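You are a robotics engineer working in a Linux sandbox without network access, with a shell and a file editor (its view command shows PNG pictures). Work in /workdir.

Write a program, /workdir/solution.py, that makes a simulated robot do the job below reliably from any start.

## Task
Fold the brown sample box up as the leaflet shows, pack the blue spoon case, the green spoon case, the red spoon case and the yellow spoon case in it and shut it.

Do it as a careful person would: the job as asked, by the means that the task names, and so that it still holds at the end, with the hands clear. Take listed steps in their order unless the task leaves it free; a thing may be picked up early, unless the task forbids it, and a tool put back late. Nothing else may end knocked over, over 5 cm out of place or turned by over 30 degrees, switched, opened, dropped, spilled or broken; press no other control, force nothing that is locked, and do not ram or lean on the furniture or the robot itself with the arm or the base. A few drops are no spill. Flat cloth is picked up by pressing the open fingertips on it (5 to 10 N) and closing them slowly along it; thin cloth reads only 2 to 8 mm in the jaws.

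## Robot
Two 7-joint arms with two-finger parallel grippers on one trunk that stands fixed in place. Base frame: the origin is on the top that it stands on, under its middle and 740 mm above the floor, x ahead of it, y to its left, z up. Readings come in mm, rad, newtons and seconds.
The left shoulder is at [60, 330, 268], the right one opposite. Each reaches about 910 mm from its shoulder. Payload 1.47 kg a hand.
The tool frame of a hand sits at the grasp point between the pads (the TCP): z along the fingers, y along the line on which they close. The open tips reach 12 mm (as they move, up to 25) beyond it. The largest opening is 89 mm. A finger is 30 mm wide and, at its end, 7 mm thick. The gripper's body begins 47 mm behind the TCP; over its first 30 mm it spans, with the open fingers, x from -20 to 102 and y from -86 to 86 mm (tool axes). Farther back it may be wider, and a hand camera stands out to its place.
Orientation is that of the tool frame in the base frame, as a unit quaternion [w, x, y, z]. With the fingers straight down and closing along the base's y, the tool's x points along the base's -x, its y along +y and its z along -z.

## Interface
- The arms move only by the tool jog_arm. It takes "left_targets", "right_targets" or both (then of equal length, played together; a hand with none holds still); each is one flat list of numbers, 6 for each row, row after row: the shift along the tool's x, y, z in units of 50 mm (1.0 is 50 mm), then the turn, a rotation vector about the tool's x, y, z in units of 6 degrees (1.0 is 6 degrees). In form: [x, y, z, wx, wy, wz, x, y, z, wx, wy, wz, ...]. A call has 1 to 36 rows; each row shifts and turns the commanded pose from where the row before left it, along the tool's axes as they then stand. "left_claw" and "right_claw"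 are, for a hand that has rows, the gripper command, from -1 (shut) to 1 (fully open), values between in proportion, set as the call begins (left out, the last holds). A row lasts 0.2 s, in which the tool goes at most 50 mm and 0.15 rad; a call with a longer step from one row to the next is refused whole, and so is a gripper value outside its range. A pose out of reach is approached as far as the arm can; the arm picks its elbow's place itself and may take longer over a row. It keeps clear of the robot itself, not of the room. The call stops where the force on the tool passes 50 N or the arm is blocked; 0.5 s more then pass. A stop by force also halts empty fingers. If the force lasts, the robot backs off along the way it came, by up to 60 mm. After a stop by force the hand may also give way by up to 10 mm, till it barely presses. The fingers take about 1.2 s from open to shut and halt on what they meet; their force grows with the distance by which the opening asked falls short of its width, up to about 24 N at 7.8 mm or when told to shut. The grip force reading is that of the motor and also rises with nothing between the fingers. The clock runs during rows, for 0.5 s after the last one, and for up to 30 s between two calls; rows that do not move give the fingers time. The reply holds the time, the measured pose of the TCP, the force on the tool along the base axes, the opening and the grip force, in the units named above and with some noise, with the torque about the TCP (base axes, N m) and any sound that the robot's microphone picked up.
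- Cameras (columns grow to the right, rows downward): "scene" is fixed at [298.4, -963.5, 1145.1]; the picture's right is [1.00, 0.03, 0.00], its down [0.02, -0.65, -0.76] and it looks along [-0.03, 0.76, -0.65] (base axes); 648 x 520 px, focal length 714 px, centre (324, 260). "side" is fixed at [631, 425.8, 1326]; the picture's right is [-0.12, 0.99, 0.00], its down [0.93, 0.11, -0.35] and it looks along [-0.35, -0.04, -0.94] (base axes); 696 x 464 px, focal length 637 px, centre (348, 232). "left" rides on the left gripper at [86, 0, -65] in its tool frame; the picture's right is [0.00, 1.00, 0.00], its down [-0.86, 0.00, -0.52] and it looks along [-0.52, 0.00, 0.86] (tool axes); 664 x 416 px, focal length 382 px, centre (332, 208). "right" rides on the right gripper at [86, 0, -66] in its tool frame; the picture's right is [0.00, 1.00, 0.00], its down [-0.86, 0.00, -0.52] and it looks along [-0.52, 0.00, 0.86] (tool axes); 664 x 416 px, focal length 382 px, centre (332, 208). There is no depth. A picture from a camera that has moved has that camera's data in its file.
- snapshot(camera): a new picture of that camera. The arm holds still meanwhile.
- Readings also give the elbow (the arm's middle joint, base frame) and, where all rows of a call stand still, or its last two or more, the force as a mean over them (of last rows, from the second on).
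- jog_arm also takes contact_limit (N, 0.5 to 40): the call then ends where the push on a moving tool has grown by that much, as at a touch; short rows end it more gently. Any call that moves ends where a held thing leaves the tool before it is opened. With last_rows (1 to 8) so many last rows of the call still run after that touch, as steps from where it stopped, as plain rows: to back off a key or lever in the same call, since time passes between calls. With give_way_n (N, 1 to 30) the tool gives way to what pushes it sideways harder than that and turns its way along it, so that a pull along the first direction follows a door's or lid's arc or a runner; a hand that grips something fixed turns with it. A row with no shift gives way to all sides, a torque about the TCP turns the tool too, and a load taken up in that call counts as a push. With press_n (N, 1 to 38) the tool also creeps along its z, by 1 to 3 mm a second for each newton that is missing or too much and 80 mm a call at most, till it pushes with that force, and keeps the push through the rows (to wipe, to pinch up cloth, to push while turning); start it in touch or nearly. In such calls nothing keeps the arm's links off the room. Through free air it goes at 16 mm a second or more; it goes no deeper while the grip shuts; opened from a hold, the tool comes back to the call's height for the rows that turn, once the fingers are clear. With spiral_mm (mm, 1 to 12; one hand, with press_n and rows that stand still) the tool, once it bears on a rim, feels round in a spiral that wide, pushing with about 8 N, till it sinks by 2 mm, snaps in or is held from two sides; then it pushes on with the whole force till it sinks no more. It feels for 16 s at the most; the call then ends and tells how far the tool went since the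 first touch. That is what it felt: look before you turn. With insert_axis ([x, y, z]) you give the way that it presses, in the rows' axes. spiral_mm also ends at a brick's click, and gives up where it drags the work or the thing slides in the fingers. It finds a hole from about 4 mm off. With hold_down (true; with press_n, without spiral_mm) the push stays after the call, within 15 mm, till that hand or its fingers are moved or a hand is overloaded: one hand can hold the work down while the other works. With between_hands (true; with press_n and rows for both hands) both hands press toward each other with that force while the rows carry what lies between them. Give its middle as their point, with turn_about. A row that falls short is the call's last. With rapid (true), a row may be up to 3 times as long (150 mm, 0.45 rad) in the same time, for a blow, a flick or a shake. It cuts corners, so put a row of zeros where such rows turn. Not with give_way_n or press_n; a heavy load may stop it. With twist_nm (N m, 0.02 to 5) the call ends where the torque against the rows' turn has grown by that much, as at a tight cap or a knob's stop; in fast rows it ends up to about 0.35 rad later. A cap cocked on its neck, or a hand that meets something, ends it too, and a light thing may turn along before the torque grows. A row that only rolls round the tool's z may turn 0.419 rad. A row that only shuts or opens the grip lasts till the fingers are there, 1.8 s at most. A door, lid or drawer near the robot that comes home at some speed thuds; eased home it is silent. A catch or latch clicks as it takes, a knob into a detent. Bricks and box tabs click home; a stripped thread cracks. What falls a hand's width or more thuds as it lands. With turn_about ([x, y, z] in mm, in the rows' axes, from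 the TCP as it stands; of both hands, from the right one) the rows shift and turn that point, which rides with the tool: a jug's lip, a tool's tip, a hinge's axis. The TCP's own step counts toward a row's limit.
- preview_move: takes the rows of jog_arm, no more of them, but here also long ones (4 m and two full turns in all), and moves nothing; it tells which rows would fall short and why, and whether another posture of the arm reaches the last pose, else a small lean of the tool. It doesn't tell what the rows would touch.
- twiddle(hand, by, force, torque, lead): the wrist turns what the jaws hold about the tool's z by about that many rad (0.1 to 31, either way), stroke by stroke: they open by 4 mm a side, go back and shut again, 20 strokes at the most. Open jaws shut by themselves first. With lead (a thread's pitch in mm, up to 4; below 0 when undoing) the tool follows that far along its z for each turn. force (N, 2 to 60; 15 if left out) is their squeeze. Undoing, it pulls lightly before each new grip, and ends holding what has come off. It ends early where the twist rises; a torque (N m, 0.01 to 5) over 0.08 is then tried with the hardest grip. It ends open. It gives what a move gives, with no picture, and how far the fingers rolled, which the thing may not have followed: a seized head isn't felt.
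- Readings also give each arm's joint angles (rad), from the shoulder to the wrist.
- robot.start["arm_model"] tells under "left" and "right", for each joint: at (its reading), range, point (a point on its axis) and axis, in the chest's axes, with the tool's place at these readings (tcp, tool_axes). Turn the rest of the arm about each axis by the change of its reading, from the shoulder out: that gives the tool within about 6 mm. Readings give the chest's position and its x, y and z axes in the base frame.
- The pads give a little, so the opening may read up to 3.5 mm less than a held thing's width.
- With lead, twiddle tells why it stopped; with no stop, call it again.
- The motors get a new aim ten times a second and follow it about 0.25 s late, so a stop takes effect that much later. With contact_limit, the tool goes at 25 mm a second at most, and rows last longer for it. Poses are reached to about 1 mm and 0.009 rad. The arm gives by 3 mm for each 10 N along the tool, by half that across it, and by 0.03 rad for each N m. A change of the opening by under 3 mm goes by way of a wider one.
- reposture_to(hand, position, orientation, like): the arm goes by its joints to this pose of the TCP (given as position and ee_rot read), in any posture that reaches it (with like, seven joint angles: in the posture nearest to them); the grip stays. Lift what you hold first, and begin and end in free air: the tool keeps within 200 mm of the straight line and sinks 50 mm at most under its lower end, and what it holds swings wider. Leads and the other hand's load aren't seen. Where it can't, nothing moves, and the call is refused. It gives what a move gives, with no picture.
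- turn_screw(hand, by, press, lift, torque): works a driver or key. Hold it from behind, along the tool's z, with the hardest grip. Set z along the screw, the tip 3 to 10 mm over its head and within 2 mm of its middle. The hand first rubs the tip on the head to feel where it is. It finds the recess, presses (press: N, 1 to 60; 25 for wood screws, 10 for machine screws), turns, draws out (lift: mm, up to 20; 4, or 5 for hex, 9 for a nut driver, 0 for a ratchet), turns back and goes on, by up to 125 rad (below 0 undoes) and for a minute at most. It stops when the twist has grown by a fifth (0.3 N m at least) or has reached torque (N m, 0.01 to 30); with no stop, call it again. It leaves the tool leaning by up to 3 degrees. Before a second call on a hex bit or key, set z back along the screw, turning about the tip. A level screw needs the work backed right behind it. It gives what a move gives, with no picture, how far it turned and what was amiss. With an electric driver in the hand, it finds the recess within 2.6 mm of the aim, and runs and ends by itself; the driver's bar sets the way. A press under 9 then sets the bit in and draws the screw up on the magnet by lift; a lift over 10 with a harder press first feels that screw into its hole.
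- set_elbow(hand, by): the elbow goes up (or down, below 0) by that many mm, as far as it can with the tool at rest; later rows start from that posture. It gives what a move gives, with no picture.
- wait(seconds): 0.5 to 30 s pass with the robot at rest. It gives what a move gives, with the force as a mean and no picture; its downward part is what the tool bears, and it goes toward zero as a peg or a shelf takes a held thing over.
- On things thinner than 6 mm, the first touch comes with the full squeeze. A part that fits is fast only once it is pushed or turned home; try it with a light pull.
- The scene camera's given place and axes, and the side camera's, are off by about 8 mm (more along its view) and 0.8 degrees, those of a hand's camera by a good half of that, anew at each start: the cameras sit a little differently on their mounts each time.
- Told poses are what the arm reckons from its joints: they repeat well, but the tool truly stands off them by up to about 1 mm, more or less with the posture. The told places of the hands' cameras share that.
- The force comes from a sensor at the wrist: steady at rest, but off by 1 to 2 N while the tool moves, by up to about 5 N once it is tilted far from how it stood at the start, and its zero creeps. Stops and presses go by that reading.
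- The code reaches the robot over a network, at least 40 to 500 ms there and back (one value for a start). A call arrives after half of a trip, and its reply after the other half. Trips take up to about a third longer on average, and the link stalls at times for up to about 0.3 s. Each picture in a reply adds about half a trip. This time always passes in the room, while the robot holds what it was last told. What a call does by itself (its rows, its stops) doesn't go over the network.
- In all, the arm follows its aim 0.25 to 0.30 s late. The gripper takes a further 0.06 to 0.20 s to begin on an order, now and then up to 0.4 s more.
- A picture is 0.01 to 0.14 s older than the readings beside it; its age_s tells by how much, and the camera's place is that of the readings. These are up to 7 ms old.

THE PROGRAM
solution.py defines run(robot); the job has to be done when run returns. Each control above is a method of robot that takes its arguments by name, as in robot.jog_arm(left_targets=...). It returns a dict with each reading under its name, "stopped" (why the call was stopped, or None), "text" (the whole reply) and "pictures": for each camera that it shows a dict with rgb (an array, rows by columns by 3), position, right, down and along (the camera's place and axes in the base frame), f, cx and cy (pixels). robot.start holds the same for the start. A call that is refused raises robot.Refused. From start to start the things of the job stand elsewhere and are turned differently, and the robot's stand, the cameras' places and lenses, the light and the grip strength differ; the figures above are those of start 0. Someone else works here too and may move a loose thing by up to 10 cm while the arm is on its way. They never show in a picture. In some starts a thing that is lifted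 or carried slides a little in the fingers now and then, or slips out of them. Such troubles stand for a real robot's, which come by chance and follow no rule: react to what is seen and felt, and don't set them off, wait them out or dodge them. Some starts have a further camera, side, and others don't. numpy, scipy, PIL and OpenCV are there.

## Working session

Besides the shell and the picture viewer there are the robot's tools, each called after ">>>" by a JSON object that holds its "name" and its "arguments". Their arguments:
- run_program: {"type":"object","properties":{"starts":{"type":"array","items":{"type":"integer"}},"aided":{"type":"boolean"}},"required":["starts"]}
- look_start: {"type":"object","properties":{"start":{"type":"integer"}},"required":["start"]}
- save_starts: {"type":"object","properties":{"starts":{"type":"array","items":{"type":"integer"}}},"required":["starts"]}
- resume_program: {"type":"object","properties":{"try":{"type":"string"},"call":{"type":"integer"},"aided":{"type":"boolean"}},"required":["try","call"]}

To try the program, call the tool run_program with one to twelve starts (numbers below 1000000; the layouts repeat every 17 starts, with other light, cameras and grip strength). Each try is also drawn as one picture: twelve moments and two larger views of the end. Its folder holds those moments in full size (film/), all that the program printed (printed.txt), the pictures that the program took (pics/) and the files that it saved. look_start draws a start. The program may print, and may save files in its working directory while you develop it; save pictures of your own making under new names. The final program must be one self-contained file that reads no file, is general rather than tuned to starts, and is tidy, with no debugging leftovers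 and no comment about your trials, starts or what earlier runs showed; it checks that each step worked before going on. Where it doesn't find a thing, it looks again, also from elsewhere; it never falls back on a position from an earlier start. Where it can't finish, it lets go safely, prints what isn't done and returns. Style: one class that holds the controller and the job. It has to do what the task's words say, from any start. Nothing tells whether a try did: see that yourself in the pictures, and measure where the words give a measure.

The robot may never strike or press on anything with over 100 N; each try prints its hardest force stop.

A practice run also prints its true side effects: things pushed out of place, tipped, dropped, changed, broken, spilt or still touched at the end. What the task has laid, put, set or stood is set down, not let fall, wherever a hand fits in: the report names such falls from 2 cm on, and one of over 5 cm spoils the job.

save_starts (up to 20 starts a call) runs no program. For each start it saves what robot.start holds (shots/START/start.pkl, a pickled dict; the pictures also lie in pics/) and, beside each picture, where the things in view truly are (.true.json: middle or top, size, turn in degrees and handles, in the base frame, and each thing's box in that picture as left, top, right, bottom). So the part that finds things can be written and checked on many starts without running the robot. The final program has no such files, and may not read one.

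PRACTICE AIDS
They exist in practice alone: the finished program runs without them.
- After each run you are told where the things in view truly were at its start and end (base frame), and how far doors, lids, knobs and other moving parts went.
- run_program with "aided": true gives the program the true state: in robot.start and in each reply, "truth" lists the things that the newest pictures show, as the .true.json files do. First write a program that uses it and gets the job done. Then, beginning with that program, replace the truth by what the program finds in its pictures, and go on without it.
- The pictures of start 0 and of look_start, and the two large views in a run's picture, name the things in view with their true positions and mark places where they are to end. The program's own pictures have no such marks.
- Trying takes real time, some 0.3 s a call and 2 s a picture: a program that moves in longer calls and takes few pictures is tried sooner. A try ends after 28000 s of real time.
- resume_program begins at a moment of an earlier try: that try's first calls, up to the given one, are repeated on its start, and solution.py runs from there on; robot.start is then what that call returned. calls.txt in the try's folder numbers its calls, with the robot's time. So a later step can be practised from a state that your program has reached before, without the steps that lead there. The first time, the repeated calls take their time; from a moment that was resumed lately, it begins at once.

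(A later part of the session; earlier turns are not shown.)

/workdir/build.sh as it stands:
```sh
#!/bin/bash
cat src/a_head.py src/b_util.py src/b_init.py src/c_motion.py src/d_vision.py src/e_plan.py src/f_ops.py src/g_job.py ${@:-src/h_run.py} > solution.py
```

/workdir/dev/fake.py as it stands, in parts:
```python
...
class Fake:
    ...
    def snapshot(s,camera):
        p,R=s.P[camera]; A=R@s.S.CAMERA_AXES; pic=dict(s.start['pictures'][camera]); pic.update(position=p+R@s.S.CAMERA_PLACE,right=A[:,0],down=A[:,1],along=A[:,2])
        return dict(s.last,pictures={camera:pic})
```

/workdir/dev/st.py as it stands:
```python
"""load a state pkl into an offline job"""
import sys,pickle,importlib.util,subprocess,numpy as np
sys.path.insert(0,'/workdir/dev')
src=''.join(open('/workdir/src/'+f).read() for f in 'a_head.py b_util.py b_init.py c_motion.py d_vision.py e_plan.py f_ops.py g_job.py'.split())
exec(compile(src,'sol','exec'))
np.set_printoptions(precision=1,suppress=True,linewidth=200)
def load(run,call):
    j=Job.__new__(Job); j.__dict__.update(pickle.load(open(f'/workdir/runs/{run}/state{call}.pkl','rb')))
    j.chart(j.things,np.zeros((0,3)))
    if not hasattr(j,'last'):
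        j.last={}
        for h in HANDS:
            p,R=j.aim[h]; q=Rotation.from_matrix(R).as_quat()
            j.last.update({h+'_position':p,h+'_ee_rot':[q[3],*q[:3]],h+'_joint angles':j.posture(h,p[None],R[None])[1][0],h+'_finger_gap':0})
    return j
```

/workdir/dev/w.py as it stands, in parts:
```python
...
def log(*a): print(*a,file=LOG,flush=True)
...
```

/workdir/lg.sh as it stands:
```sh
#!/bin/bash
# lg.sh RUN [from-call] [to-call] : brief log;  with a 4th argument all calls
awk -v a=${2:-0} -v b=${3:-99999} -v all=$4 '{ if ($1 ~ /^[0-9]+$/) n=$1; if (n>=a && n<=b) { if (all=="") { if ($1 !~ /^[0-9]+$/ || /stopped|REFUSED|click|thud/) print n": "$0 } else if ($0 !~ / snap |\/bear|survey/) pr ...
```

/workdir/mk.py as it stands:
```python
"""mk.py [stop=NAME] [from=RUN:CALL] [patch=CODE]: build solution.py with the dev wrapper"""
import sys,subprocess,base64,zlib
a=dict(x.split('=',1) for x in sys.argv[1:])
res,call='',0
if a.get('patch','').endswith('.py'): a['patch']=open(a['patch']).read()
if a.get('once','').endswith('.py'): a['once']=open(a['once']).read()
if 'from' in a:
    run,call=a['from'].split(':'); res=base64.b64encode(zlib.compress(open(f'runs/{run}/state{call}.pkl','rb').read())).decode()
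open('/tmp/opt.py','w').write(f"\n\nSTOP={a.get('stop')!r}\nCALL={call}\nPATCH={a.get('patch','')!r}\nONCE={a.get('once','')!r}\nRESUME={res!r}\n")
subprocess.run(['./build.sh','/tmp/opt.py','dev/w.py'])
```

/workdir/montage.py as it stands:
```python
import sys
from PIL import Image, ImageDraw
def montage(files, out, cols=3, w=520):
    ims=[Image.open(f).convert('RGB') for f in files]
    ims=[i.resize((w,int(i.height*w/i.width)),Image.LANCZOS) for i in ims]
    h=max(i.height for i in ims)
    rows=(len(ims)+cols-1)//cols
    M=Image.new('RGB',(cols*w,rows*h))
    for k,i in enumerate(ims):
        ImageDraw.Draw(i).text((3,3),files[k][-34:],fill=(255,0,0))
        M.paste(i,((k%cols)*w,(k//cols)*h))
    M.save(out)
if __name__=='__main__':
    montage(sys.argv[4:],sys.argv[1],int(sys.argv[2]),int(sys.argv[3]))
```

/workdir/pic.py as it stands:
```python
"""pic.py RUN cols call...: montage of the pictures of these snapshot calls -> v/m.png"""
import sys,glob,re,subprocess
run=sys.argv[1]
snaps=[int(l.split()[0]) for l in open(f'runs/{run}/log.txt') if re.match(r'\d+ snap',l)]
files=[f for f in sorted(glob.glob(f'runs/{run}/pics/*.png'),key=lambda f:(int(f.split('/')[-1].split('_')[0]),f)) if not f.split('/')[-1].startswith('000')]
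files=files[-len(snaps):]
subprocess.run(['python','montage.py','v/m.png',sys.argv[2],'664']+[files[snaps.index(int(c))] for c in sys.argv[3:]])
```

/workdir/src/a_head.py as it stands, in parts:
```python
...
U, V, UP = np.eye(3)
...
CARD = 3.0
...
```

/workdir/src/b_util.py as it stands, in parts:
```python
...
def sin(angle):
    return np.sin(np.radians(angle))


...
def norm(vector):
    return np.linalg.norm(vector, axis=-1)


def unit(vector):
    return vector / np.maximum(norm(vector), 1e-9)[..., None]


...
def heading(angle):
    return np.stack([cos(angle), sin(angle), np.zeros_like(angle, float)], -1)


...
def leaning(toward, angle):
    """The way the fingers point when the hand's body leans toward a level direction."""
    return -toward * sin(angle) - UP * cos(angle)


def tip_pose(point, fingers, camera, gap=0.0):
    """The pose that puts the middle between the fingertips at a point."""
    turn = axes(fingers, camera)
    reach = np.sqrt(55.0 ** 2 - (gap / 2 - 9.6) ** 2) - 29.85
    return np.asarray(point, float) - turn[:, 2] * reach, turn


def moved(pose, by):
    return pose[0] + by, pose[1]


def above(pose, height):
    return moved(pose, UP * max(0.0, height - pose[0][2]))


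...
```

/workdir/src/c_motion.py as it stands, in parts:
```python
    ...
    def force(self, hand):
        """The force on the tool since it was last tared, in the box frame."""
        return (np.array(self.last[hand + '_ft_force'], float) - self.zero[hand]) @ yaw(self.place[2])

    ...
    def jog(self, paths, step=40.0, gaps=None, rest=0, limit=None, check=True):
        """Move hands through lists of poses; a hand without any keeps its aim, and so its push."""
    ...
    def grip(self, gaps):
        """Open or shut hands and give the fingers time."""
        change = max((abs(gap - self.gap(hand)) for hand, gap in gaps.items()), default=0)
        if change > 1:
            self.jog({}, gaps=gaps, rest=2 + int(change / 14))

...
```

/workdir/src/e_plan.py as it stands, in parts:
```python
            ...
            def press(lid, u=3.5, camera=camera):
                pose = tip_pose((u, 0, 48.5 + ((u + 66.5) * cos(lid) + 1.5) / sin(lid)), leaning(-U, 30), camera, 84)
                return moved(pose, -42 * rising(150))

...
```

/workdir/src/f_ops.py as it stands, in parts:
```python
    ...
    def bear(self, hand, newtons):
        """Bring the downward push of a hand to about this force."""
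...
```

```bash
cd /workdir; grep -E '^(53[4-9]|54[0-2]) ' runs/064_start0/log.txt | cut -c1-140; grep -E '^(639|64[0-7]) ' runs/064_start1/log.txt | cut -c1-140; tail -32 runs/037*/printed.txt | grep -v '^\[' | cut -c1-150; tail -22 runs/037*/solution.py | cut -c1-200
```

```text
534 872s jog shut_lid R [-37.7  -0.6  45.5] F[0.2 1.  4.8] g84.8 
535 874s jog shut_lid/bear R [-37.6  -0.6  44.3] F[0.  1.4 6.3] g85.1 
536 875s jog shut_lid/bear R [-37.1  -0.8  43.1] F[0.2 2.1 7.1] g85.5 
537 876s jog shut_lid/bear R [-36.6  -1.   42. ] F[-0.7  2.6  9.1] g86.1 
538 877s jog shut_lid/bear R [-36.9  -1.2  41.3] F[-0.4  2.9 11.1] g86.5 
539 878s jog shut_lid/bear R [-36.9  -1.2  41.1] F[-0.4  1.7 10.9] g86.5 
540 879s jog shut_lid/bear R [-37.1  -1.1  40.1] F[-0.8  1.9 12.7] g87.1 
541 885s wai shut_lid r F[-0.1  1.5 12.5] 
542 888s jog shut_lid R [-40.4  -1.   46.3] F[0.6 0.3 2.4] g84.8 
639 1239s jog shut_lid R [-39.   -1.2  44.8] F[0.7 1.1 5.1] g85.7 
640 1240s jog shut_lid/bear R [-38.8  -0.9  42.7] F[-0.1  2.3  7.5] g86.0 
641 1242s jog shut_lid/bear R [-38.9  -1.5  41.8] F[-0.9  2.9  8.9] g86.4 
642 1243s jog shut_lid/bear R [-38.7  -1.4  41. ] F[-1.7  3.8 11.1] g86.7 
643 1244s jog shut_lid/bear R [-38.6  -1.5  40.7] F[-2.   2.7 11.7] g86.7 
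644 1245s jog shut_lid/bear R [-38.6  -1.5  40.5] F[-2.3  2.8 11.9] g86.7 
645 1246s jog shut_lid/bear R [-38.9  -1.7  40. ] F[-2.7  3.7 13.2] g87.0 
646 1252s wai shut_lid r F[-2.2  2.9 12.3] 
647 1254s jog shut_lid R [-41.8  -0.9  44.8] F[-1.2  0.4  0.9] g84.7 
l [110.2   0.5  95.1] err [0.3 0.5 0.9] F [ 0.9  0.6 -0.7] gap 80.0 H2 
  T away [270.0, -11.0, 2.0] -163.0 tilt 0 LID=74 BW=90 FL=98 WT=81 LBE=90 RBE=90 FW=90 IW=98 LW=87 RW=87
     BW 91 LID 74 end [53.  79.1]
r [-40.2   0.3  54.1] err [-0.   0.3  0.1] F [ 0.3 -0.2  1.6] gap 84.4 H-0 
  T down [270.0, -10.0, 2.0] -163.0 tilt 0 LID=79 BW=90 WT=81 FL=97 LBE=90 RBE=90 FW=90 IW=98 LW=87 RW=87
     BW 90 LID 79 end [53.7 72.5]
r [-40.4   0.3  49.2] err [-0.2  0.3  0.2] F [0.8 0.2 2.4] gap 84.4 H-1 
  T down [270.0, -10.0, 2.0] -163.0 tilt 0 LID=82 BW=90 WT=81 FL=96 LBE=90 RBE=90 FW=90 IW=98 LW=87 RW=87
     BW 90 LID 82 end [55.3 64.5]
r [-40.3   0.3  45.5] err [-0.1  0.3  0.2] F [0.7 0.3 2.8] gap 84.4 H-0 
  T down [270.0, -11.0, 2.0] -163.0 tilt 0 BW=90 LID=85 WT=81 LBE=90 RBE=90 FL=94 FW=90 IW=98 LW=87 RW=87
     BW 91 LID 85 end [56.7 56.6]
r [-39.7  -0.3  42.6] err [ 0.4 -0.3 -0.3] F [0.3 0.6 2.4] gap 84.4 H-0 
  T down [270.0, -11.0, 2.0] -163.0 tilt 0 BW=90 LID=87 WT=81 LBE=90 RBE=90 FL=93 FW=90 IW=98 LW=88 RW=88
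     BW 91 LID 87 end [56.7 52.5]
r [-39.7  -0.3  42.3] err [ 0.4 -0.3  0.7] F [0.1 0.4 2. ] gap 84.4 H-0 
  T down [270.0, -11.0, 2.0] -163.0 tilt 0 BW=90 LID=88 WT=81 LBE=90 RBE=90 FL=92 FW=90 IW=98 LW=88 RW=88
     BW 91 LID 88 end [56.4 52. ]
r [-39.6  -0.3  40.2] err [ 0.5 -0.3 -0.2] F [0.7 0.4 2.2] gap 84.4 H-0 
  T down [270.0, -11.0, 2.0] -163.0 tilt 0 BW=90 LID=89 WT=81 LBE=90 RBE=90 FW=90 FL=91 IW=98 LW=88 RW=88
     BW 91 LID 89 end [56.7 48.4]
r [-40.1  -0.1  39.6] err [ 0.1 -0.1  0.4] F [ 1.  -1.   2.5] gap 84.8 H-0 
  T down [270.0, -11.0, 2.0] -163.0 tilt 0 BW=90 LID=90 WT=81 LBE=90 RBE=90 FW=90 IW=98 FL=90 LW=88 RW=88
     BW 91 LID 90 end [56.7 46.5]
r [-41.8   0.   48.4] err [ 0.4  0.  -0.8] F [ 0.1 -0.1  0.8] gap 84.0 H-0 
  T up [270.0, -11.0, 2.0] -163.0 tilt 0 BW=87 LID=87 WT=81 LBE=89 RBE=89 FL=91 FW=90 IW=98 LW=88 RW=88
     BW 87 LID 87 end [52.9 61.8]
r [-61.8   0.3  99. ] err [ 0.4  0.3 -0.2] F [-0.4  0.2  0.2] gap 84.0 H-0 
  T free [269.0, -10.0, 2.0] -163.0 tilt 0 LID=59 WT=81 BW=77 FW=90 IW=98 FL=88 LBE=88 RBE=88 LW=86 RW=86
     BW 77 LID 59 end [ 10.5 132.7]
  T free [269.0, -10.0, 2.0] -163.0 tilt 0 LID=59 WT=81 BW=77 FW=90 IW=98 FL=88 LBE=88 RBE=88 LW=86 RW=86
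     BW 77 LID 59 end [ 10.5 132.7]
    b=B(robot); h='right'
    lidstate(b,('scene','left'),'start')
    b.go(h,[Q(b,15),Q(b,23)],claw=cl(84)); must(b,h)
    for A in ((27,31,35,40),(45,50,55),(60,64,68)):
        b.go(h,[Q(b,a) for a in A],step=10); must(b,h); lidstate(b,(h,'left'),'push')
    b.go(h,[E(b,55,-15),E(b,62,-5),E(b,68)],step=5); must(b,h); lidstate(b,(h,'left'),'ready')
    Z=[-sd(22),0,-cd(22)]
    def C(u,z): return b.tip((u,0,z),Z,[1,0,0],L=tipz(80),dx=-15)
    b.go('left',[C(78,35),C(78,68)],step=10); must(b,'left'); lidstate(b,('left','right'),'up')
    for u in (60,53):
        b.go('left',[C(u,68)],step=3); must(b,'left'); print(b.Rb.T@b.F('right')); lidstate(b,('left','right'),'flap')
    for a in (72,76):
        b.go(h,[E(b,a)],step=1.5); lidstate(b,('left','right'),'down')
        if b.F(h)[2]>12: return
    b.go('left',[C(80,72),C(90,85)],step=8); lidstate(b,('left','right'),'away')
    for a in (80,84,87,89,90,91,92):
        b.go(h,[E(b,a)],step=1.5); lidstate(b,('left',),'down')
        if 'click' in b.last['text'] or 'sound' in b.last['text']: print(b.last['text'][-400:])
        if b.F(h)[2]>12: break
    b.rel(h,[-2,0,10],step=2); lidstate(b,('left','right'),'up')
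    b.rel(h,[-20,0,50],step=6); lidstate(b,('left','right','scene'),'free')
    b.last=robot.wait(seconds=5); lidstate(b,('left','right','scene'),'free')
```

```bash
cd /workdir; python pic.py 064_start1 2 653 654; ls runs/064_start1/pics | tail -3
```

```text
817_right.png
819_right.json
819_right.png
```

View /workdir/v/m.png

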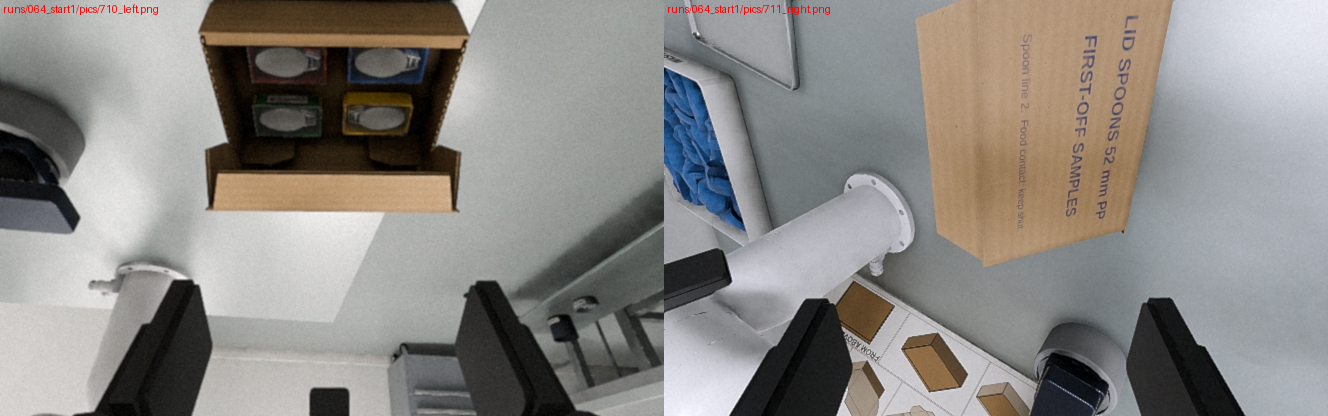

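```bash
cd /workdir; grep -E 'MOVE|slide|TROUBLE|STEP' runs/064_start13/log.txt | grep -v -E 'descend' | sed 's/  */ /g; s/\[ /[/g; s/move_box\///; s/stopped in row/STOP/; s/ (.*//' | sed -n '1,62p' | cut -c1-130
```

```text
 MOVE right [35. 65. 27.3] [0. -1. 0.] [200.1 124.2 17.8] -> [175.1 -200.8 17.8] 14 False 0s
== STEP left side call 74 try 0 t 91 real 180
 MOVE right [35. 65. 27.3] [0. -1. 0.] [200.1 124.2 17.8] -> [175.1 -200.8 17.8] 14 False 0s
79 110s jog slide/press R [35. 65.4 28.2] F[0. -0.3 -0.4] g0.0 
80 112s jog slide/press/bear R [35.3 65.7 27.3] F[-0.9 -1.6 3.4] g0.0 
81 113s jog slide/press/bear R [35.5 66.1 27.3] F[-0.1 -1.3 6.1] g0.0 
82 114s jog slide/press/bear R [35.6 66.1 27.3] F[-1.5 -1.9 8.4] g0.0 
83 117s jog slide R [8.2 -0.7 27.4] F[0.8 1.9 6.4] g0.0 
84 118s jog slide/bear R [36.9 68.8 27.3] F[0.2 0.5 9.3] g0.0 
85 122s jog slide R [-20.5 9.3 27.4] F[2.8 1.5 7.8] g0.0 
86 123s jog slide/bear R [38.2 69.1 27.2] F[2.5 1.2 11.5] g0.0 
87 127s jog slide R [10.8 8.2 27.4] F[-0.8 -0.3 1.3] g0.0 STOP 6
!! TROUBLE left side STOP 6
 MOVE right [35. 65. 27.3] [0. -1. 0.] [168.8 -22.1 11.9] -> [193.8 -222.1 11.9] 9 False 0s
== STEP left side call 93 try 1 t 132 real 256
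 MOVE right [35. 65. 27.3] [0. -1. 0.] [168.8 -22.1 11.9] -> [193.8 -222.1 11.9] 9 False 0s
98 142s jog slide/press R [34.8 65.4 28.2] F[0.3 0.3 -0.3] g0.0 
99 143s jog slide/press/bear R [34.6 65.8 27.2] F[-0.7 -2. 4.8] g0.0 
100 144s jog slide/press/bear R [34.8 66. 27.2] F[-1.4 -2.6 7.3] g0.0 
101 145s jog slide/press/bear R [34.8 66.1 27.1] F[-2.8 -2.4 9.5] g0.0 
102 149s jog slide R [13.5 -3.1 27.1] F[-1.7 3.4 8.9] g0.0 
103 152s jog slide R [27.4 -5.5 27.3] F[0.9 4.1 9. ] g0.0 
104 154s jog slide R [38.1 48.4 27.4] F[0. 0. 0.7] g0.0 STOP 3
!! TROUBLE left side STOP 3
 MOVE right [35. 65. 27.3] [0. -1. 0.] [179.7 -138.3 6.1] -> [179.7 -213.3 6.1] 4 False 0s
== STEP left side call 110 try 2 t 159 real 307
 MOVE right [35. 65. 27.3] [0. -1. 0.] [179.7 -138.3 6.1] -> [179.7 -213.3 6.1] 4 False 0s
115 169s jog slide/press R [34.7 65. 27.8] F[-0.2 0.1 0.2] g0.0 
116 170s jog slide/press/bear R [34.8 65.2 27.3] F[-1.4 -1.7 5.9] g0.0 
117 171s jog slide/press/bear R [34.8 65.3 27.1] F[-2. -2.5 9. ] g0.0 
118 174s jog slide R [31.9 32.9 27.4] F[0.6 -0.1 0.6] g0.0 STOP 4
!! TROUBLE left side STOP 4
 MOVE right [35. 65. 27.3] [0. -1. 0.] [181.3 -158.9 4.7] -> [181.3 -208.9 4.7] 3 False 0s
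== STEP right side call 124 try 0 t 179 real 339
 MOVE right [35. 65. 27.3] [0. -1. 0.] [181.3 -158.9 4.7] -> [181.3 -208.9 4.7] 3 False 0s
129 188s jog slide/press R [34.8 65.1 27.9] F[0.2 -0.1 0. ] g0.0 
130 190s jog slide/press/bear R [34.9 65.1 27.3] F[-1.4 -1.8 5.9] g0.0 
131 191s jog slide/press/bear R [34.9 65.1 27.2] F[-2.4 -2.5 9. ] g0.0 
132 193s jog slide R [31.7 17.6 27.4] F[-1.1 3. 7.3] g0.0 
133 194s jog slide/bear R [36.2 67.2 27.3] F[-1. 3.7 9.6] g0.0 
 MOVE right [35. 65. 27.3] [0. -1. 0.] [184.6 -188.7 2.7] -> [209.6 -213.7 2.7] 2 False 0s
142 206s jog slide/press R [34.7 64.9 27.7] F[0.2 0.4 0. ] g0.0 
143 208s jog slide/press/bear R [34.8 65.1 27.5] F[-1.4 -1.4 6.2] g0.0 
144 209s jog slide/press/bear R [34.9 65.2 27.4] F[-2.2 -2.5 9.4] g0.0 
145 210s jog slide R [37.1 64.4 27.5] F[-0.4 -0.3 1.5] g0.0 STOP 1
!! TROUBLE right side STOP 1
 MOVE right [35. 65. 27.3] [0. -1. 0.] [186.8 -189.8 2.5] -> [211.8 -214.8 2.5] 2 False 0s
== STEP right side call 151 try 1 t 215 real 397
 MOVE right [35. 65. 27.3] [0. -1. 0.] [186.8 -189.8 2.5] -> [211.8 -214.8 2.5] 2 False 0s
156 225s jog slide/press R [34.9 64.9 28.2] F[0.1 0.1 0.3] g0.0 
157 226s jog slide/press/bear R [34.7 65.1 27.4] F[-1.4 -1.7 6.2] g0.0 
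158 227s jog slide/press/bear R [34.8 65.2 27.3] F[-2.3 -3. 9.5] g0.0 
159 228s jog slide R [37.8 63.9 27.3] F[0.5 -0.1 0.3] g0.0 STOP 1
!! TROUBLE right side STOP 1
 MOVE left [35. 65. 27.3] [0. -1. 0.] [190.3 -191. 2.3] -> [265.3 109. 2.3] 13 True 0s
== STEP right side call 165 try 2 t 233 real 425
 MOVE left [35. 65. 27.3] [0. -1. 0.] [190.3 -191. 2.3] -> [265.3 109. 2.3] 13 True 0s
171 246s jog slide/press L [35.3 65. 27.8] F[-0.1 0.3 -0.2] g0.0 
172 247s jog slide/press/bear L [35.3 64.8 27.3] F[-0.8 2.4 4.5] g0.0 
173 248s jog slide/press/bear L [35.5 64.4 27.3] F[-1.2 3.9 8.8] g0.0 
174 252s jog slide L [12.1 136. 27.4] F[-0.3 -2.9 6.4] g0.0 
175 253s jog slide/bear L [35. 62.2 27.3] F[-1.3 -0.6 9.6] g0.0 
```

```bash
cd /workdir; grep -E 'STEP' runs/064_start8/log.txt | head -3;  grep -E 'STEP' runs/064_start12/log.txt | head -3; cat dev/q1.py
```

```text
== STEP flap call 74 try 0 t 100 real 185
== STEP left side call 107 try 0 t 154 real 283
== STEP left side call 110 try 1 t 159 real 292
== STEP flap call 66 try 0 t 87 real 159
== STEP left side call 98 try 0 t 144 real 258
== STEP left side call 102 try 1 t 149 real 269
import sys; sys.path.insert(0,'dev')
from st import *
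cases=[a.split(':') for a in sys.argv[1:]]; ims=[]
def px(p): return np.int32(np.stack([(p[...,0]+300)*.45,(800-p[...,1])*.45],-1))
for run,call in cases:
    j=load(run,int(call)); print(run,j.place,j.done,{k:round(v) for k,v in j.folds.items()})
    x,y,angle=j.place
    places = grid(np.arange(x % 25 - 50, 600, 25), np.arange(y % 25 - 675, 675, 25), angle + np.arange(0,360,10))
    shape, places = places.shape[:3], places.reshape(-1, 3)
    costs,before,grips=j.way_out(places,shape,[])
    print('reachable',np.isfinite(costs).sum(),'handles',[(h,round(float(j.arm_at(h,[p],24,j.place[None])[0][0]))) for h,p in grips])
    name,st,_=j.steps()[0]
    m=j.leeway(name,st(name),places)[0].max(0); print(name,'ok places',(m>0).sum(),'both',((m>0)&np.isfinite(costs)).sum())
    gy,gx=np.meshgrid(800-np.arange(760)/.45,np.arange(500)/.45-300,indexing='ij'); P=np.stack([gx,gy,0*gx],-1)
    im=np.full((760,500,3),255,np.uint8); im[j.support(P)<0]=(255,225,200); im[j.off_things(P)<1]=(200,200,200)
    for q in px(places[np.isfinite(costs)]): cv2.circle(im,tuple(q.tolist()),5,(150,255,150),-1)
    for q in px(places[m>0]): cv2.circle(im,tuple(q.tolist()),1,(0,0,255),-1)
    for q,z in zip(px(j.things),j.things[:,2]): cv2.circle(im,tuple(q.tolist()),1,(0,0,0) if z<40 else (200,0,200),-1)
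    for c in panels(j.folds).values(): cv2.polylines(im,[px(spread(j.place,c[:len(c)//2]))],True,(20,80,160))
    for s in (330,-330,0): cv2.circle(im,tuple(px(np.array([60*abs(s)/330,s])).tolist()),25,(0,0,0))
    ims.append(im)
cv2.imwrite('v/m.png',np.hstack(ims))
```

```bash
cd /workdir; cat > dev/x6.py <<'EOF'
def tp():
    o=r.r.snapshot(camera='scene')
    for cam in ('right','left'):
        if any(t['name']=='brown sample box' for t in o['truth']): break
        o=r.r.snapshot(camera=cam)
    b=[t for t in o['truth'] if t['name']=='brown sample box'][0]
    return np.array([*b['centre'][:2],b['yaw']-90.])
j.place=np.zeros(3); h='right'
j.grip({h:0})
P=tp(); log('P',P)
for N,gap,lean,cam in ((11,0,0,-V),(5,0,0,-V),(11,0,0,-U),(11,70,0,-V),(5,70,0,-V),(11,0,20,-V),(11,0,-20,-V),(20,70,0,-V)):
    c=np.array([P[0]+10,min(P[1]+20,60),CARD]); out=unit((c-j.shoulder[h])*(1,1,0))
    pose=tip_pose(c+UP*(5*abs(sin(lean))),leaning(out,lean),cam,gap)
    j.jog({h:[above(j.aim[h],70),above(pose,70)]},gaps={h:gap},rest=4)
    res=[]
    try: j.press(h,pose,N)
    except Trouble as e: log('RES nopress',e); continue
    for k,d in enumerate((-90,90,0,180,-45,135,45,-135)):
        a=j.pose(h)[0]; s=''
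        try: j.jog({h:[moved(j.aim[h],heading(d)*50)]},step=14,limit=22)
        except Trouble as e: s='STOP'
        F=j.force(h); b=j.pose(h)[0]
        if k%2==0 or s:
            Q=tp(); res.append('%d:%s %.0f/%.0f r%.0f Fz%.0f'%(d,s,(Q-P)[:2]@heading(d)[:2],norm(b-a),Q[2]-P[2],F[2])); P=Q
        else: P=tp(); res.append('%d:Fz%.0f'%(d,F[2]))
        try: j.bear(h,N)
        except Trouble: pass
    log('RES',N,gap,lean,cam[:2],' | '.join(res))
raise KeyboardInterrupt
EOF
python mk.py patch=dev/x6.py; python dev/q1.py 064_start8:107 064_start12:98 2>&1 | cut -c1-250
```

```text
064_start8 [  62.9 -166.1  185. ] {'flap'} {'flap': 61}
reachable 1 handles [('left', -32), ('left', -32), ('right', -32), ('right', -32)]
left side ok places 1777 both 0
064_start12 [162.  140.9 170.5] {'flap'} {'flap': 64}
reachable 1 handles [('left', -32), ('left', -32), ('right', -32), ('right', -32)]
left side ok places 1281 both 0
```

View /workdir/v/m.png

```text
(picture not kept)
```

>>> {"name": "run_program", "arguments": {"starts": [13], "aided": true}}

```text
start 13: the program did not end by itself; ended at 333 s after 250 calls; force stops 0; side effects: sample box is still touched; sample box front is still touched; picture: runs/065_start13/film.png
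truly, at the start (base frame, mm): brown sample box middle [200.0, 125.0, 2.0], turned 108.0 degrees; blue spoon case middle [218.0, 490.0, 14.0], turned -87.0 degrees; brown sample box inside top [198.0, 124.0, 3.0], turned 108.0 degrees; green spoon case middle [217.0, 392.0, 14.0], turned -92.0 degrees; red spoon case middle [292.0, 490.0, 14.0], turned -94.0 degrees; yellow spoon case middle [291.0, 392.0, 14.0], turned -88.0 degrees; blue t-shirt middle [-31.0, 651.0, 22.0], its own corners (two of the hem, then the upper outer ends) [[-190.0, 760.0, 40.0], [80.0, 751.0, 34.0], [126.0, 628.0, 20.0], [-169.0, 605.0, 36.0]], the middle of its top edge [4.0, 526.0, 44.0], 23% lying open; laundry basket middle [-35.0, 650.0, 25.0], turned 90.0 degrees; brown sample box left front ear middle [323.0, 44.0, 2.0], turned to -0.0 degrees (shut 90.0, open 0.0); brown sample box inner wall middle [336.0, 169.0, 2.0], turned to -0.0 degrees (shut 90.0, open 0.0); brown sample box wall top middle [311.0, 161.0, 2.0], turned to -0.0 degrees (shut 90.0, open 0.0); brown sample box front wall middle [286.0, 153.0, 2.0], turned to -0.0 degrees (shut 90.0, open 0.0); brown sample box left side middle [235.0, 15.0, 2.0], turned to 0.0 degrees (shut 90.0, open 0.0); steel tray middle [255.0, 441.0, 6.0], turned -90.0 degrees
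truly, at the end (base frame, mm): brown sample box middle [247.0, -73.0, 2.0], turned 83.0 degrees; blue spoon case middle [218.0, 490.0, 14.0], turned -87.0 degrees; brown sample box inside top [246.0, -73.0, 3.0], turned 83.0 degrees; green spoon case middle [217.0, 392.0, 14.0], turned -92.0 degrees; red spoon case middle [292.0, 490.0, 14.0], turned -94.0 degrees; yellow spoon case middle [291.0, 392.0, 14.0], turned -88.0 degrees; brown sample box front wall middle [337.0, -85.0, 2.0], turned to 0.0 degrees (shut 90.0, open 0.0); brown sample box right side middle [262.0, 41.0, 2.0], turned to 0.4 degrees (shut 90.0, open 0.0); brown sample box wall top middle [363.0, -88.0, 2.0], turned to -0.0 degrees (shut 90.0, open 0.0); brown sample box back wall middle [158.0, -61.0, 2.0], turned to 0.1 degrees (shut 90.0, open 0.0); brown sample box right front ear middle [354.0, 29.0, 2.0], turned to 0.4 degrees (shut 90.0, open 0.0); brown sample box inner wall middle [390.0, -92.0, 2.0], turned to -0.0 degrees (shut 90.0, open 0.0); brown sample box right back ear middle [173.0, 53.0, 2.0], turned to 0.6 degrees (shut 90.0, open 0.0); brown sample box left side middle [232.0, -187.0, 2.0], turned to 0.4 degrees (shut 90.0, open 0.0); brown sample box left front ear middle [324.0, -199.0, 2.0], turned to 0.3 degrees (shut 90.0, open 0.0); brown sample box left back ear middle [143.0, -175.0, 2.0], turned to 0.3 degrees (shut 90.0, open 0.0)
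truly, parts that move: brown sample box left front ear turns from 90 (shut) to 0 (open) degrees: -0 at the start, -0 to 0.4 on the way, 0.3 at the end; brown sample box inner wall turns from 90 (shut) to 0 (open) degrees: -0 at the start, -0 to -0 on the way, -0 at the end; brown sample box wall top turns from 90 (shut) to 0 (open) degrees: -0 at the start, -0 to -0 on the way, -0 at the end; brown sample box front wall turns from 90 (shut) to 0 (open) degrees: -0 at the start, -0.1 to 0.3 on the way, 0 at the end; brown sample box left side turns from 90 (shut) to 0 (open) degrees: 0 at the start, 0 to 0.4 on the way, 0.4 at the end; brown sample box left back ear turns from 90 (shut) to 0 (open) degrees: 0 at the start, 0 to 0.4 on the way, 0.3 at the end; brown sample box back wall turns from 90 (shut) to 0 (open) degrees: -0 at the start, -0 to 0.1 on the way, 0.1 at the end; brown sample box left lid wing turns from 90 (shut) to 0 (open) degrees: 0 at the start, 0 to 0.1 on the way, 0.1 at the end
stopped
```

```bash
cd /workdir; grep RES runs/065_start13/log.txt | cut -c1-260
```

```text
RES 11 0 0 [-0. -1.] -90: 36/47 r-3 Fz7 | 90:STOP 8/4 r0 Fz1 | 0: 33/48 r2 Fz10 | 180:Fz10 | -45: 33/46 r1 Fz9 | 135:STOP 6/3 r0 Fz1 | 45:STOP 19/22 r1 Fz1 | -135:Fz8
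RES 5 0 0 [-0. -1.] -90: 31/49 r-2 Fz5 | 90:Fz7 | 0: 34/50 r0 Fz7 | 180:Fz7 | -45: 32/47 r-1 Fz6 | 135:STOP 29/41 r0 Fz4 | 45:STOP 13/17 r1 Fz4 | -135:Fz6
RES 11 0 0 [-1. -0.] -90: 30/47 r-2 Fz6 | 90:STOP 7/3 r0 Fz1 | 0:STOP 28/39 r0 Fz1 | 180:STOP 9/9 r0 Fz1 | -45: 29/48 r-1 Fz9 | 135:STOP 5/4 r0 Fz1 | 45:STOP 7/7 r0 Fz1 | -135:Fz9
RES 11 70 0 [-0. -1.] -90: 48/48 r-2 Fz8 | 90:Fz6 | 0: 29/47 r-1 Fz12 | 180:Fz11 | -45: 35/45 r-1 Fz10 | 135:Fz8 | 45: 37/49 r1 Fz7 | -135:Fz6
RES 5 70 0 [-0. -1.] -90: 27/50 r-1 Fz3 | 90:Fz4 | 0: 20/50 r0 Fz3 | 180:Fz4 | -45: 25/49 r-2 Fz3 | 135:Fz4 | 45: 24/49 r1 Fz4 | -135:Fz2
RES 11 0 20 [-0. -1.] -90: 33/47 r-1 Fz8 | 90:STOP 8/10 r0 Fz2 | 0: 32/47 r-1 Fz9 | 180:Fz9 | -45: 33/45 r-1 Fz10 | 135:STOP 12/15 r0 Fz2 | 45: 37/49 r1 Fz10 | -135:Fz8
RES 11 0 -20 [-0. -1.] -90: 34/47 r-1 Fz8 | 90:STOP 5/3 r0 Fz2 | 0: 36/47 r0 Fz10 | 180:Fz10 | -45: 31/45 r-1 Fz10 | 135:STOP 1/2 r0 Fz2 | 45:STOP 8/8 r0 Fz2 | -135:Fz10
RES 20 70 0 [-0. -1.] -90:STOP 16/11 r-1 Fz3 | 90:STOP 16/16 r1 Fz4 | 0: 34/48 r-1 Fz10 | 180:Fz9 | -45:STOP 8/9 r0 Fz6 | 135:STOP 3/4 r0 Fz7 | 45:STOP 1/3 r0 Fz8 | -135:STOP 16/18 r-1 Fz8
```

```bash
cd /workdir; n=$(grep '== STEP front' runs/064_start13/log.txt | head -1 | awk '{print $5}'); m=$(grep '== STEP front' runs/064_start13/log.txt | sed -n 2p | awk '{print $5}'); ./lg.sh 064_start13 $n $m 1 | grep -v -E 'catch_edge|travel|locate|overlook' | sed 's/jog //; s/roll_front\/\?//' | cut -c1-150 | tail -62
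```

```text
(no output)
```

```bash
cd /workdir; grep -a '== STEP front' runs/064_start13/log.txt | head -3; wc -l runs/064_start13/log.txt; tail -3 runs/064_start13/log.txt | cut -c1-200; ls -la runs/064_start13 | head -30
```

```text
== STEP front wall call 568 try 0 t 899 real 1556
== STEP front wall call 662 try 1 t 1081 real 1846
== STEP front wall call 705 try 2 t 1146 real 1926
1245 runs/064_start13/log.txt
904 1485s jog withdraw/let_go R [-33.8 -48.3  28.9] F[ 0.   0.2 -0.2] g0.0 
905 1486s jog withdraw/let_go/rise R [-33.9 -48.2 123.7] F[-0.4 -0.  -0.2] g0.0 
END t 1486 real 2362
total 26548
drwxr-xr-x  4 agent agent    4096 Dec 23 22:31 .
drwxr-xr-x 95 agent agent    4096 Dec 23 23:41 ..
-rw-r--r--  1 agent agent   18783 Jan  1  1970 calls.txt
drwxr-xr-x  2 agent agent    4096 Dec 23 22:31 film
-rw-r--r--  1 agent agent 1267286 Jan  1  1970 film.png
-rw-r--r--  1 agent agent   95876 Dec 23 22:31 log.txt
drwxr-xr-x  2 agent agent   16384 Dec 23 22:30 pics
-rw-r--r--  1 agent agent    2986 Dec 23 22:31 printed.txt
-rw-r--r--  1 agent agent   93640 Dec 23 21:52 solution.py
-rw-r--r--  1 agent agent  985552 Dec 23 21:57 state110.pkl
-rw-r--r--  1 agent agent  985552 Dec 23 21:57 state124.pkl
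-rw-r--r--  1 agent agent  985568 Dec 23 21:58 state151.pkl
-rw-r--r--  1 agent agent  985568 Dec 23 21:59 state165.pkl
-rw-r--r--  1 agent agent  985568 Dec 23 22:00 state188.pkl
-rw-r--r--  1 agent agent  985571 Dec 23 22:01 state212.pkl
-rw-r--r--  1 agent agent  985568 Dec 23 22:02 state228.pkl
-rw-r--r--  1 agent agent  985662 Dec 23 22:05 state296.pkl
-rw-r--r--  1 agent agent  985671 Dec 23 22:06 state318.pkl
-rw-r--r--  1 agent agent  985768 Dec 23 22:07 state338.pkl
-rw-r--r--  1 agent agent  985765 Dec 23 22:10 state398.pkl
-rw-r--r--  1 agent agent  985769 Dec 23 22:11 state425.pkl
-rw-r--r--  1 agent agent  985771 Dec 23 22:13 state470.pkl
-rw-r--r--  1 agent agent  985756 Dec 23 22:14 state487.pkl
-rw-r--r--  1 agent agent  985741 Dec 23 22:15 state508.pkl
-rw-r--r--  1 agent agent  985726 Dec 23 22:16 state528.pkl
-rw-r--r--  1 agent agent  985711 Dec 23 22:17 state568.pkl
-rw-r--r--  1 agent agent  985809 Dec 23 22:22 state662.pkl
-rw-r--r--  1 agent agent  985809 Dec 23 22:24 state705.pkl
-rw-r--r--  1 agent agent  985809 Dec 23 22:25 state734.pkl
```

```bash
cd /workdir; ./lg.sh 064_start13 590 662 1 | grep -v -E 'catch_edge|travel|locate|overlook|prise|begin' | sed 's/jog //; s/roll_front\/\?//' | cut -c1-135 | tail -52
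```

```text
592 946s press/descend R [-30.3 -48.6 33.1] F[-0.5 -0.2 0.] g0.0 
593 948s press R [-31. -47.9 27.9] F[-0.1 0.8 2.2] g0.0 
 FIT 1.00 [182.9 -109.5 -48.2] LS=78 LFE=80 LBE=90 RS=77 RFE=80 RBE=90
 TRU ERR [0.3 -0.4 -0.2] tilt 0 LFE=80 LS=76 RFE=81 RS=75 LBE=85 RBE=91
613 979s lift_front/leave_edge L [148.9 14.8 72.6] F[-0.3 -0.2 -0.5] g0.0 r F[-4.7 -3.9 19.2] 
614 979s lift_front/leave_edge L [180.3 14.9 69.9] F[-0.1 0.2 0.5] g0.0 r F[-4.8 -4.2 19.4] 
615 981s lift_front L [149.4 30. 64.5] F[-0.1 0.2 -0.1] g60.1 r F[-2.9 -4.3 20.5] 
616 982s lift_front/descend r F[-2.8 -4.3 20.6] 
617 984s lift_front/descend L [149.7 29.9 26.6] F[0.2 0.2 0.4] g60.5 r F[-2.8 -4. 20.5] 
618 986s lift_front L [123.7 30.6 39.3] F[10.4 0.9 3.8] g62.4 r F[-3.2 -3.9 20.2] 
619 988s lift_front L [113.1 28.7 40.2] F[-6.1 -0.5 5.7] g3.1 r F[-0.3 -0.2 19.8] 
620 992s lift_front L [70.8 28.6 87.6] F[4.2 -2. -0.1] g3.1 r F[-0.2 0.6 19.5] 
621 994s lift_front L [72.5 30.1 95.] F[0.8 0.1 -0.1] g39.9 r F[-0.2 0.5 19.5] 
622 995s lift_front L [85. 30.5 134.9] F[0.1 0.1 -0.1] g39.9 r F[-0.2 0.5 19.6] 
623 997s  L [166.9 30.2 82.9] F[0. -0.1 -0.1] g39.9 r F[-0.2 0.3 19.5] 
624 1002s  L [60.2 29.5 88.2] F[-0.5 -0.2 6.4] g40.3 r F[-0.2 0.4 19.4] 
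625 1005s  L [59. 28.8 62.2] F[3.2 0.1 11.6] g43.3 r F[-0.2 0.4 19.3] 
628 1009s  L [57.5 28.5 51.8] F[3. -0.1 8.2] g38.9 r F[0.7 -0.3 25.4] 
629 1011s  L [59.4 28.6 47.2] F[0.8 0.3 11.1] g34.9 r F[0.6 -0.4 25.3] 
630 1013s  L [59.7 28.7 39.1] F[-1. 1. 15.1] g37.2 r F[0.5 -0.5 25.3] 
631 1014s  L [59.7 28.5 36.5] F[-7.2 1.1 14.7] g37.2 r F[0.7 -0.5 25.4] 
632 1016s  L [60.5 28.4 36.8] F[-10.4 1. 12.3] g36.3 r F[1.2 -0.4 25.5] 
633 1018s  L [62.2 28.3 37.8] F[-8. 0. 7.6] g34.4 r F[1.4 -0.2 25.4] 
634 1019s  L [62.8 28.4 38.3] F[-6.1 -0.6 3.6] g34.4 r F[1.6 -0.1 25.5] 
635 1025s grip L [64.8 28. 41.3] F[1.3 0.6 4.9] g44.7 r F[1.3 0. 25.5] 
636 1031s  L [54.3 29.7 56.6] F[-1.1 0.6 5.3] g43.3 r F[1.2 -0.1 25.2] 
637 1033s  L [56.8 29.4 52.3] F[2. -0.2 8.9] g38.4 r F[1.1 -0. 25.4] 
638 1035s  L [59.7 29.1 46.4] F[1.9 0.2 10.4] g34.0 r F[1.1 0.1 25.5] 
639 1037s  L [59.2 29.1 38.1] F[0.3 0.3 11.7] g35.9 r F[0.9 -0.1 25.2] 
640 1038s  L [59.6 29.2 37.] F[-8.9 1.4 14.6] g35.9 r F[1. 0.1 25.6] 
641 1040s  L [60.8 29. 37.4] F[-9.5 0.8 10.6] g34.4 r F[1.4 0.2 25.3] 
642 1041s  L [61.5 29.1 37.7] F[-8.7 0.2 6.7] g34.4 r F[1.5 0.4 25.5] 
643 1043s  L [64.5 29.1 40.] F[-3.5 -1.4 2.8] g32.3 r F[1.7 0.5 25.6] 
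644 1050s grip L [66.3 29. 43.5] F[1.1 0.3 4.8] g44.3 r F[1.4 0.2 25.6] 
645 1055s  L [53.8 30. 56.9] F[-1.1 1. 5.] g43.3 r F[1.2 0.1 25.6] 
646 1057s  L [56.8 29.4 52.] F[1.7 0.1 8.6] g38.4 r F[1.3 0.1 25.4] 
647 1059s  L [59. 29.1 47.5] F[1.8 0.3 9.9] g34.0 r F[1.3 0.1 25.4] 
648 1061s  L [59.8 28.9 38.6] F[0.6 0.4 11.4] g35.3 r F[1. -0.1 25.5] 
649 1063s  L [60.3 29. 37.2] F[-6.2 1. 12.5] g35.7 r F[1.1 -0. 25.4] 
650 1065s  L [61.7 29. 38.] F[-5.7 0.4 7.9] g33.2 r F[1.3 0.1 25.6] 
651 1066s  L [62.3 29. 38.] F[-6. -0.5 4.1] g32.8 r F[1.5 0.4 25.6] 
652 1068s  L [63.9 29. 40.] F[-4.8 -0.9 3.1] g30.9 r F[1.5 0.2 25.7] 
653 1071s grip L [66. 28.9 43.6] F[1.1 0.8 5.1] g44.1 r F[1.5 0.3 25.6] 
!! TROUBLE front wall the front wall is 31 mm thick
654 1074s withdraw/grip L [67.6 28.7 46.2] F[1.4 0.9 3.4] g63.6 r F[1.5 0.3 25.6] 
655 1075s withdraw/let_go L [68. 29.6 52.3] F[2.4 -0.4 3.] g63.2 r F[1.3 0.3 25.5] 
656 1076s withdraw/let_go/rise L [66.4 30.3 127.1] F[-0.1 0.1 -0.3] g60.5 r F[1.4 -0.1 25.7] 
657 1077s withdraw/let_go R [-32.8 -47.2 27.7] F[-0.3 0.3 0.8] g0.0 
658 1078s withdraw/let_go/rise R [-32.3 -47.8 123.6] F[0.1 0.1 -0.3] g0.0 
 FIT 0.85 [182.4 -107.1 -47.6] LS=80 LFE=80 LBE=90 RS=83 RFE=80 RBE=90 FW=48 WT=46 IW=36
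 TRU ERR [1.7 0.3 0.4] tilt 0 LFE=81 LS=79 IW=39 WT=27 FW=51 RFE=82 RS=81 LBE=85 RBE=91
== STEP front wall call 662 try 1 t 1081 real 1846
```

```bash
cd /workdir; for s in 0 1 2; do n=$(grep '== STEP front' runs/064_start$s/log.txt | head -1 | awk '{print $6}'); echo start $s; ./lg.sh 064_start$s $((n+8)) $((n+85)) 1 | grep -v -E 'catch_edge|travel|locate|overlook|prise|begin|leave_edge|descend|FIT|press|settle' | sed 's/jog //; s/roll_front\/\?//; s/ r F.*//; s/ l F.*//' | awk '/TRU/&&!t{print; t=1} /lift_front/{l=1} l{print} /let_go/&&l{exit}' | cut -c1-100 | sed -n '1p;3,16p'; done
```

```text
start 0
 TRU ERR [0.1 1.7 -0.7] tilt 0 LS=78 LBE=83 LFE=81 RS=74 RBE=90 RFE=81
262 402s lift_front
263 404s lift_front
264 408s lift_front
265 409s lift_front
266 410s lift_front
267 412s 
268 418s 
269 421s 
271 424s 
272 425s 
273 426s  R [53.9 30.2 40.9] F[0. 0.5 0.5] g30.0 stopped in row 1 (right hand): the held thing left 
274 429s  L [-28.1 -45.4 26.6] F[-2.5 -0.2 22.8] g0.0 R [55.7 31. 31.4] F[-1.8 0.6 3.2] g29.0 
275 431s 
276 432s 
start 1
 TRU ERR [1.3 -0.3 0.2] tilt 0 LS=78 LFE=82 LBE=85 RS=74 RBE=91 RFE=83
282 515s lift_front
283 517s lift_front
284 522s lift_front
285 523s lift_front
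286 524s lift_front
287 526s 
288 532s 
289 536s 
292 540s 
293 543s 
294 545s 
295 547s 
296 549s grip
297 550s let_go
start 2
 TRU ERR [1.4 -1.1 0.1] tilt 0 RS=77 RFE=79 LBE=90 RBE=85 LS=75 LFE=80
326 539s lift_front
327 541s lift_front
328 545s lift_front
329 547s lift_front
330 548s lift_front
331 549s 
332 555s 
333 558s 
336 562s 
337 564s 
338 566s 
339 567s 
341 570s 
342 572s grip
```

```bash
cd /workdir; for a in "0 262 277" "1 282 296" "2 326 342"; do set -- $a; echo start $1; ./lg.sh 064_start$1 $2 $3 1 | sed -E 's/jog //; s/roll_front\/?//; s/ [lr] F\[[^]]*\]//; s/stopped.*//; s/^[0-9]+ [0-9]+s//' | grep -v -E 'bear|FIT|TRU' | cut -c1-80 | sed -n '1,3p;7,15p'; done; ls runs/064_start13/film | tr '\n' ' '; python pic.py 064_start13 2 660 661
```

```text
start 0
 lift_front R [118.6 30.1 33.5] F[7.8 -0.3 3.5] g62.4 
 lift_front R [114.3 29.9 39.6] F[-1.6 -1.3 1.4] g3.3 
 lift_front R [69.1 29.3 85.3] F[4.5 -1.4 -5.5] g3.3 
  R [57.5 30.4 86.5] F[0.5 -0.9 4.1] g39.9 
  R [51.1 30.5 56.7] F[-1.1 -1. 5.5] g41.2 
  R [51.4 30.7 48.9] F[0.2 -0.8 7.8] g36.3 
  R [53.9 30.3 40.8] F[-2.7 0.1 2.2] g29.7 
  R [53.9 30.2 40.9] F[0. 0.5 0.5] g30.0 
  L [-28.1 -45.4 26.6] F[-2.5 -0.2 22.8] g0.0 R [55.7 31. 31.4] F[-1.8 0.6 3.2] 
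  R [60. 30.8 31.9] F[-0.3 -0.7 4.8] g19.5 
  R [64.5 30.7 31.9] F[1.4 2.4 -1.] g9.6 
 grip R [63.7 30.5 32.7] F[0.3 -0. -0.3] g24.4 
start 1
 lift_front R [117.7 29.3 33.2] F[5.3 0.2 1.8] g61.5 
 lift_front R [114.5 28.4 38.7] F[-2.8 -1.8 0.8] g3.1 
 lift_front R [68.9 27.5 84.4] F[4.3 -1.5 -6.4] g3.1 
  R [58. 30.6 87.2] F[0. -0.8 5.1] g40.5 
  R [51.3 30.7 56.1] F[-2.2 -2.1 6.6] g41.1 
  R [51.7 30.8 47.6] F[-1.9 -0.2 4.9] g35.4 
  R [54.5 30. 40.2] F[-2. -0.7 2.7] g29.6 
  R [55.5 30.2 31.6] F[-2.2 0.3 2.7] g29.6 
  R [63.1 30.3 32.3] F[9.3 -0.4 7.6] g9.5 
 grip R [63. 30.3 32.3] F[-0. -0.2 0.] g24.5 
start 2
 lift_front R [120.5 -29. 36.7] F[7.4 -0.7 3.8] g62.0 
 lift_front R [114.6 -29.4 39.1] F[-0.9 2. 1.3] g3.3 
 lift_front R [68.9 -30.8 86.2] F[3.9 -0.6 -5.9] g3.3 
  R [59.7 -29.7 87.] F[0.5 0.3 4.9] g39.9 
  R [53.2 -29.8 56.8] F[-1.4 1.7 6.5] g41.2 
  R [52.9 -30. 47.8] F[-2.2 1.4 6.6] g36.0 
  R [54.5 -31. 40.2] F[-1.9 -0.3 4.3] g29.7 
  R [55.6 -30.9 31.7] F[-1.3 -0.4 4.5] g29.7 
  R [57.9 -30.7 31.5] F[-3.6 1.7 5.7] g22.4 
  R [63.4 -31.5 31.4] F[3. 0.8 -5.2] g9.6 
 grip R [63.4 -31.5 31.4] F[0.1 -0. 0.4] g24.4 
00_0s.png 01_41s.png 02_109s.png 03_162s.png 04_229s.png 05_360s.png 06_497s.png 07_769s.png 08_899s.png 09_1055s.png 10_1300s.png 11_1487s.png Traceback (most recent call last):
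  File "/workdir/pic.py", line 7, in <module>
    subprocess.run(['python','montage.py','v/m.png',sys.argv[2],'664']+[files[snaps.index(int(c))] for c in sys.argv[3:]])
                                                                              ~~~~~~~~~~~^^^^^^^^
ValueError: 660 is not in list
```

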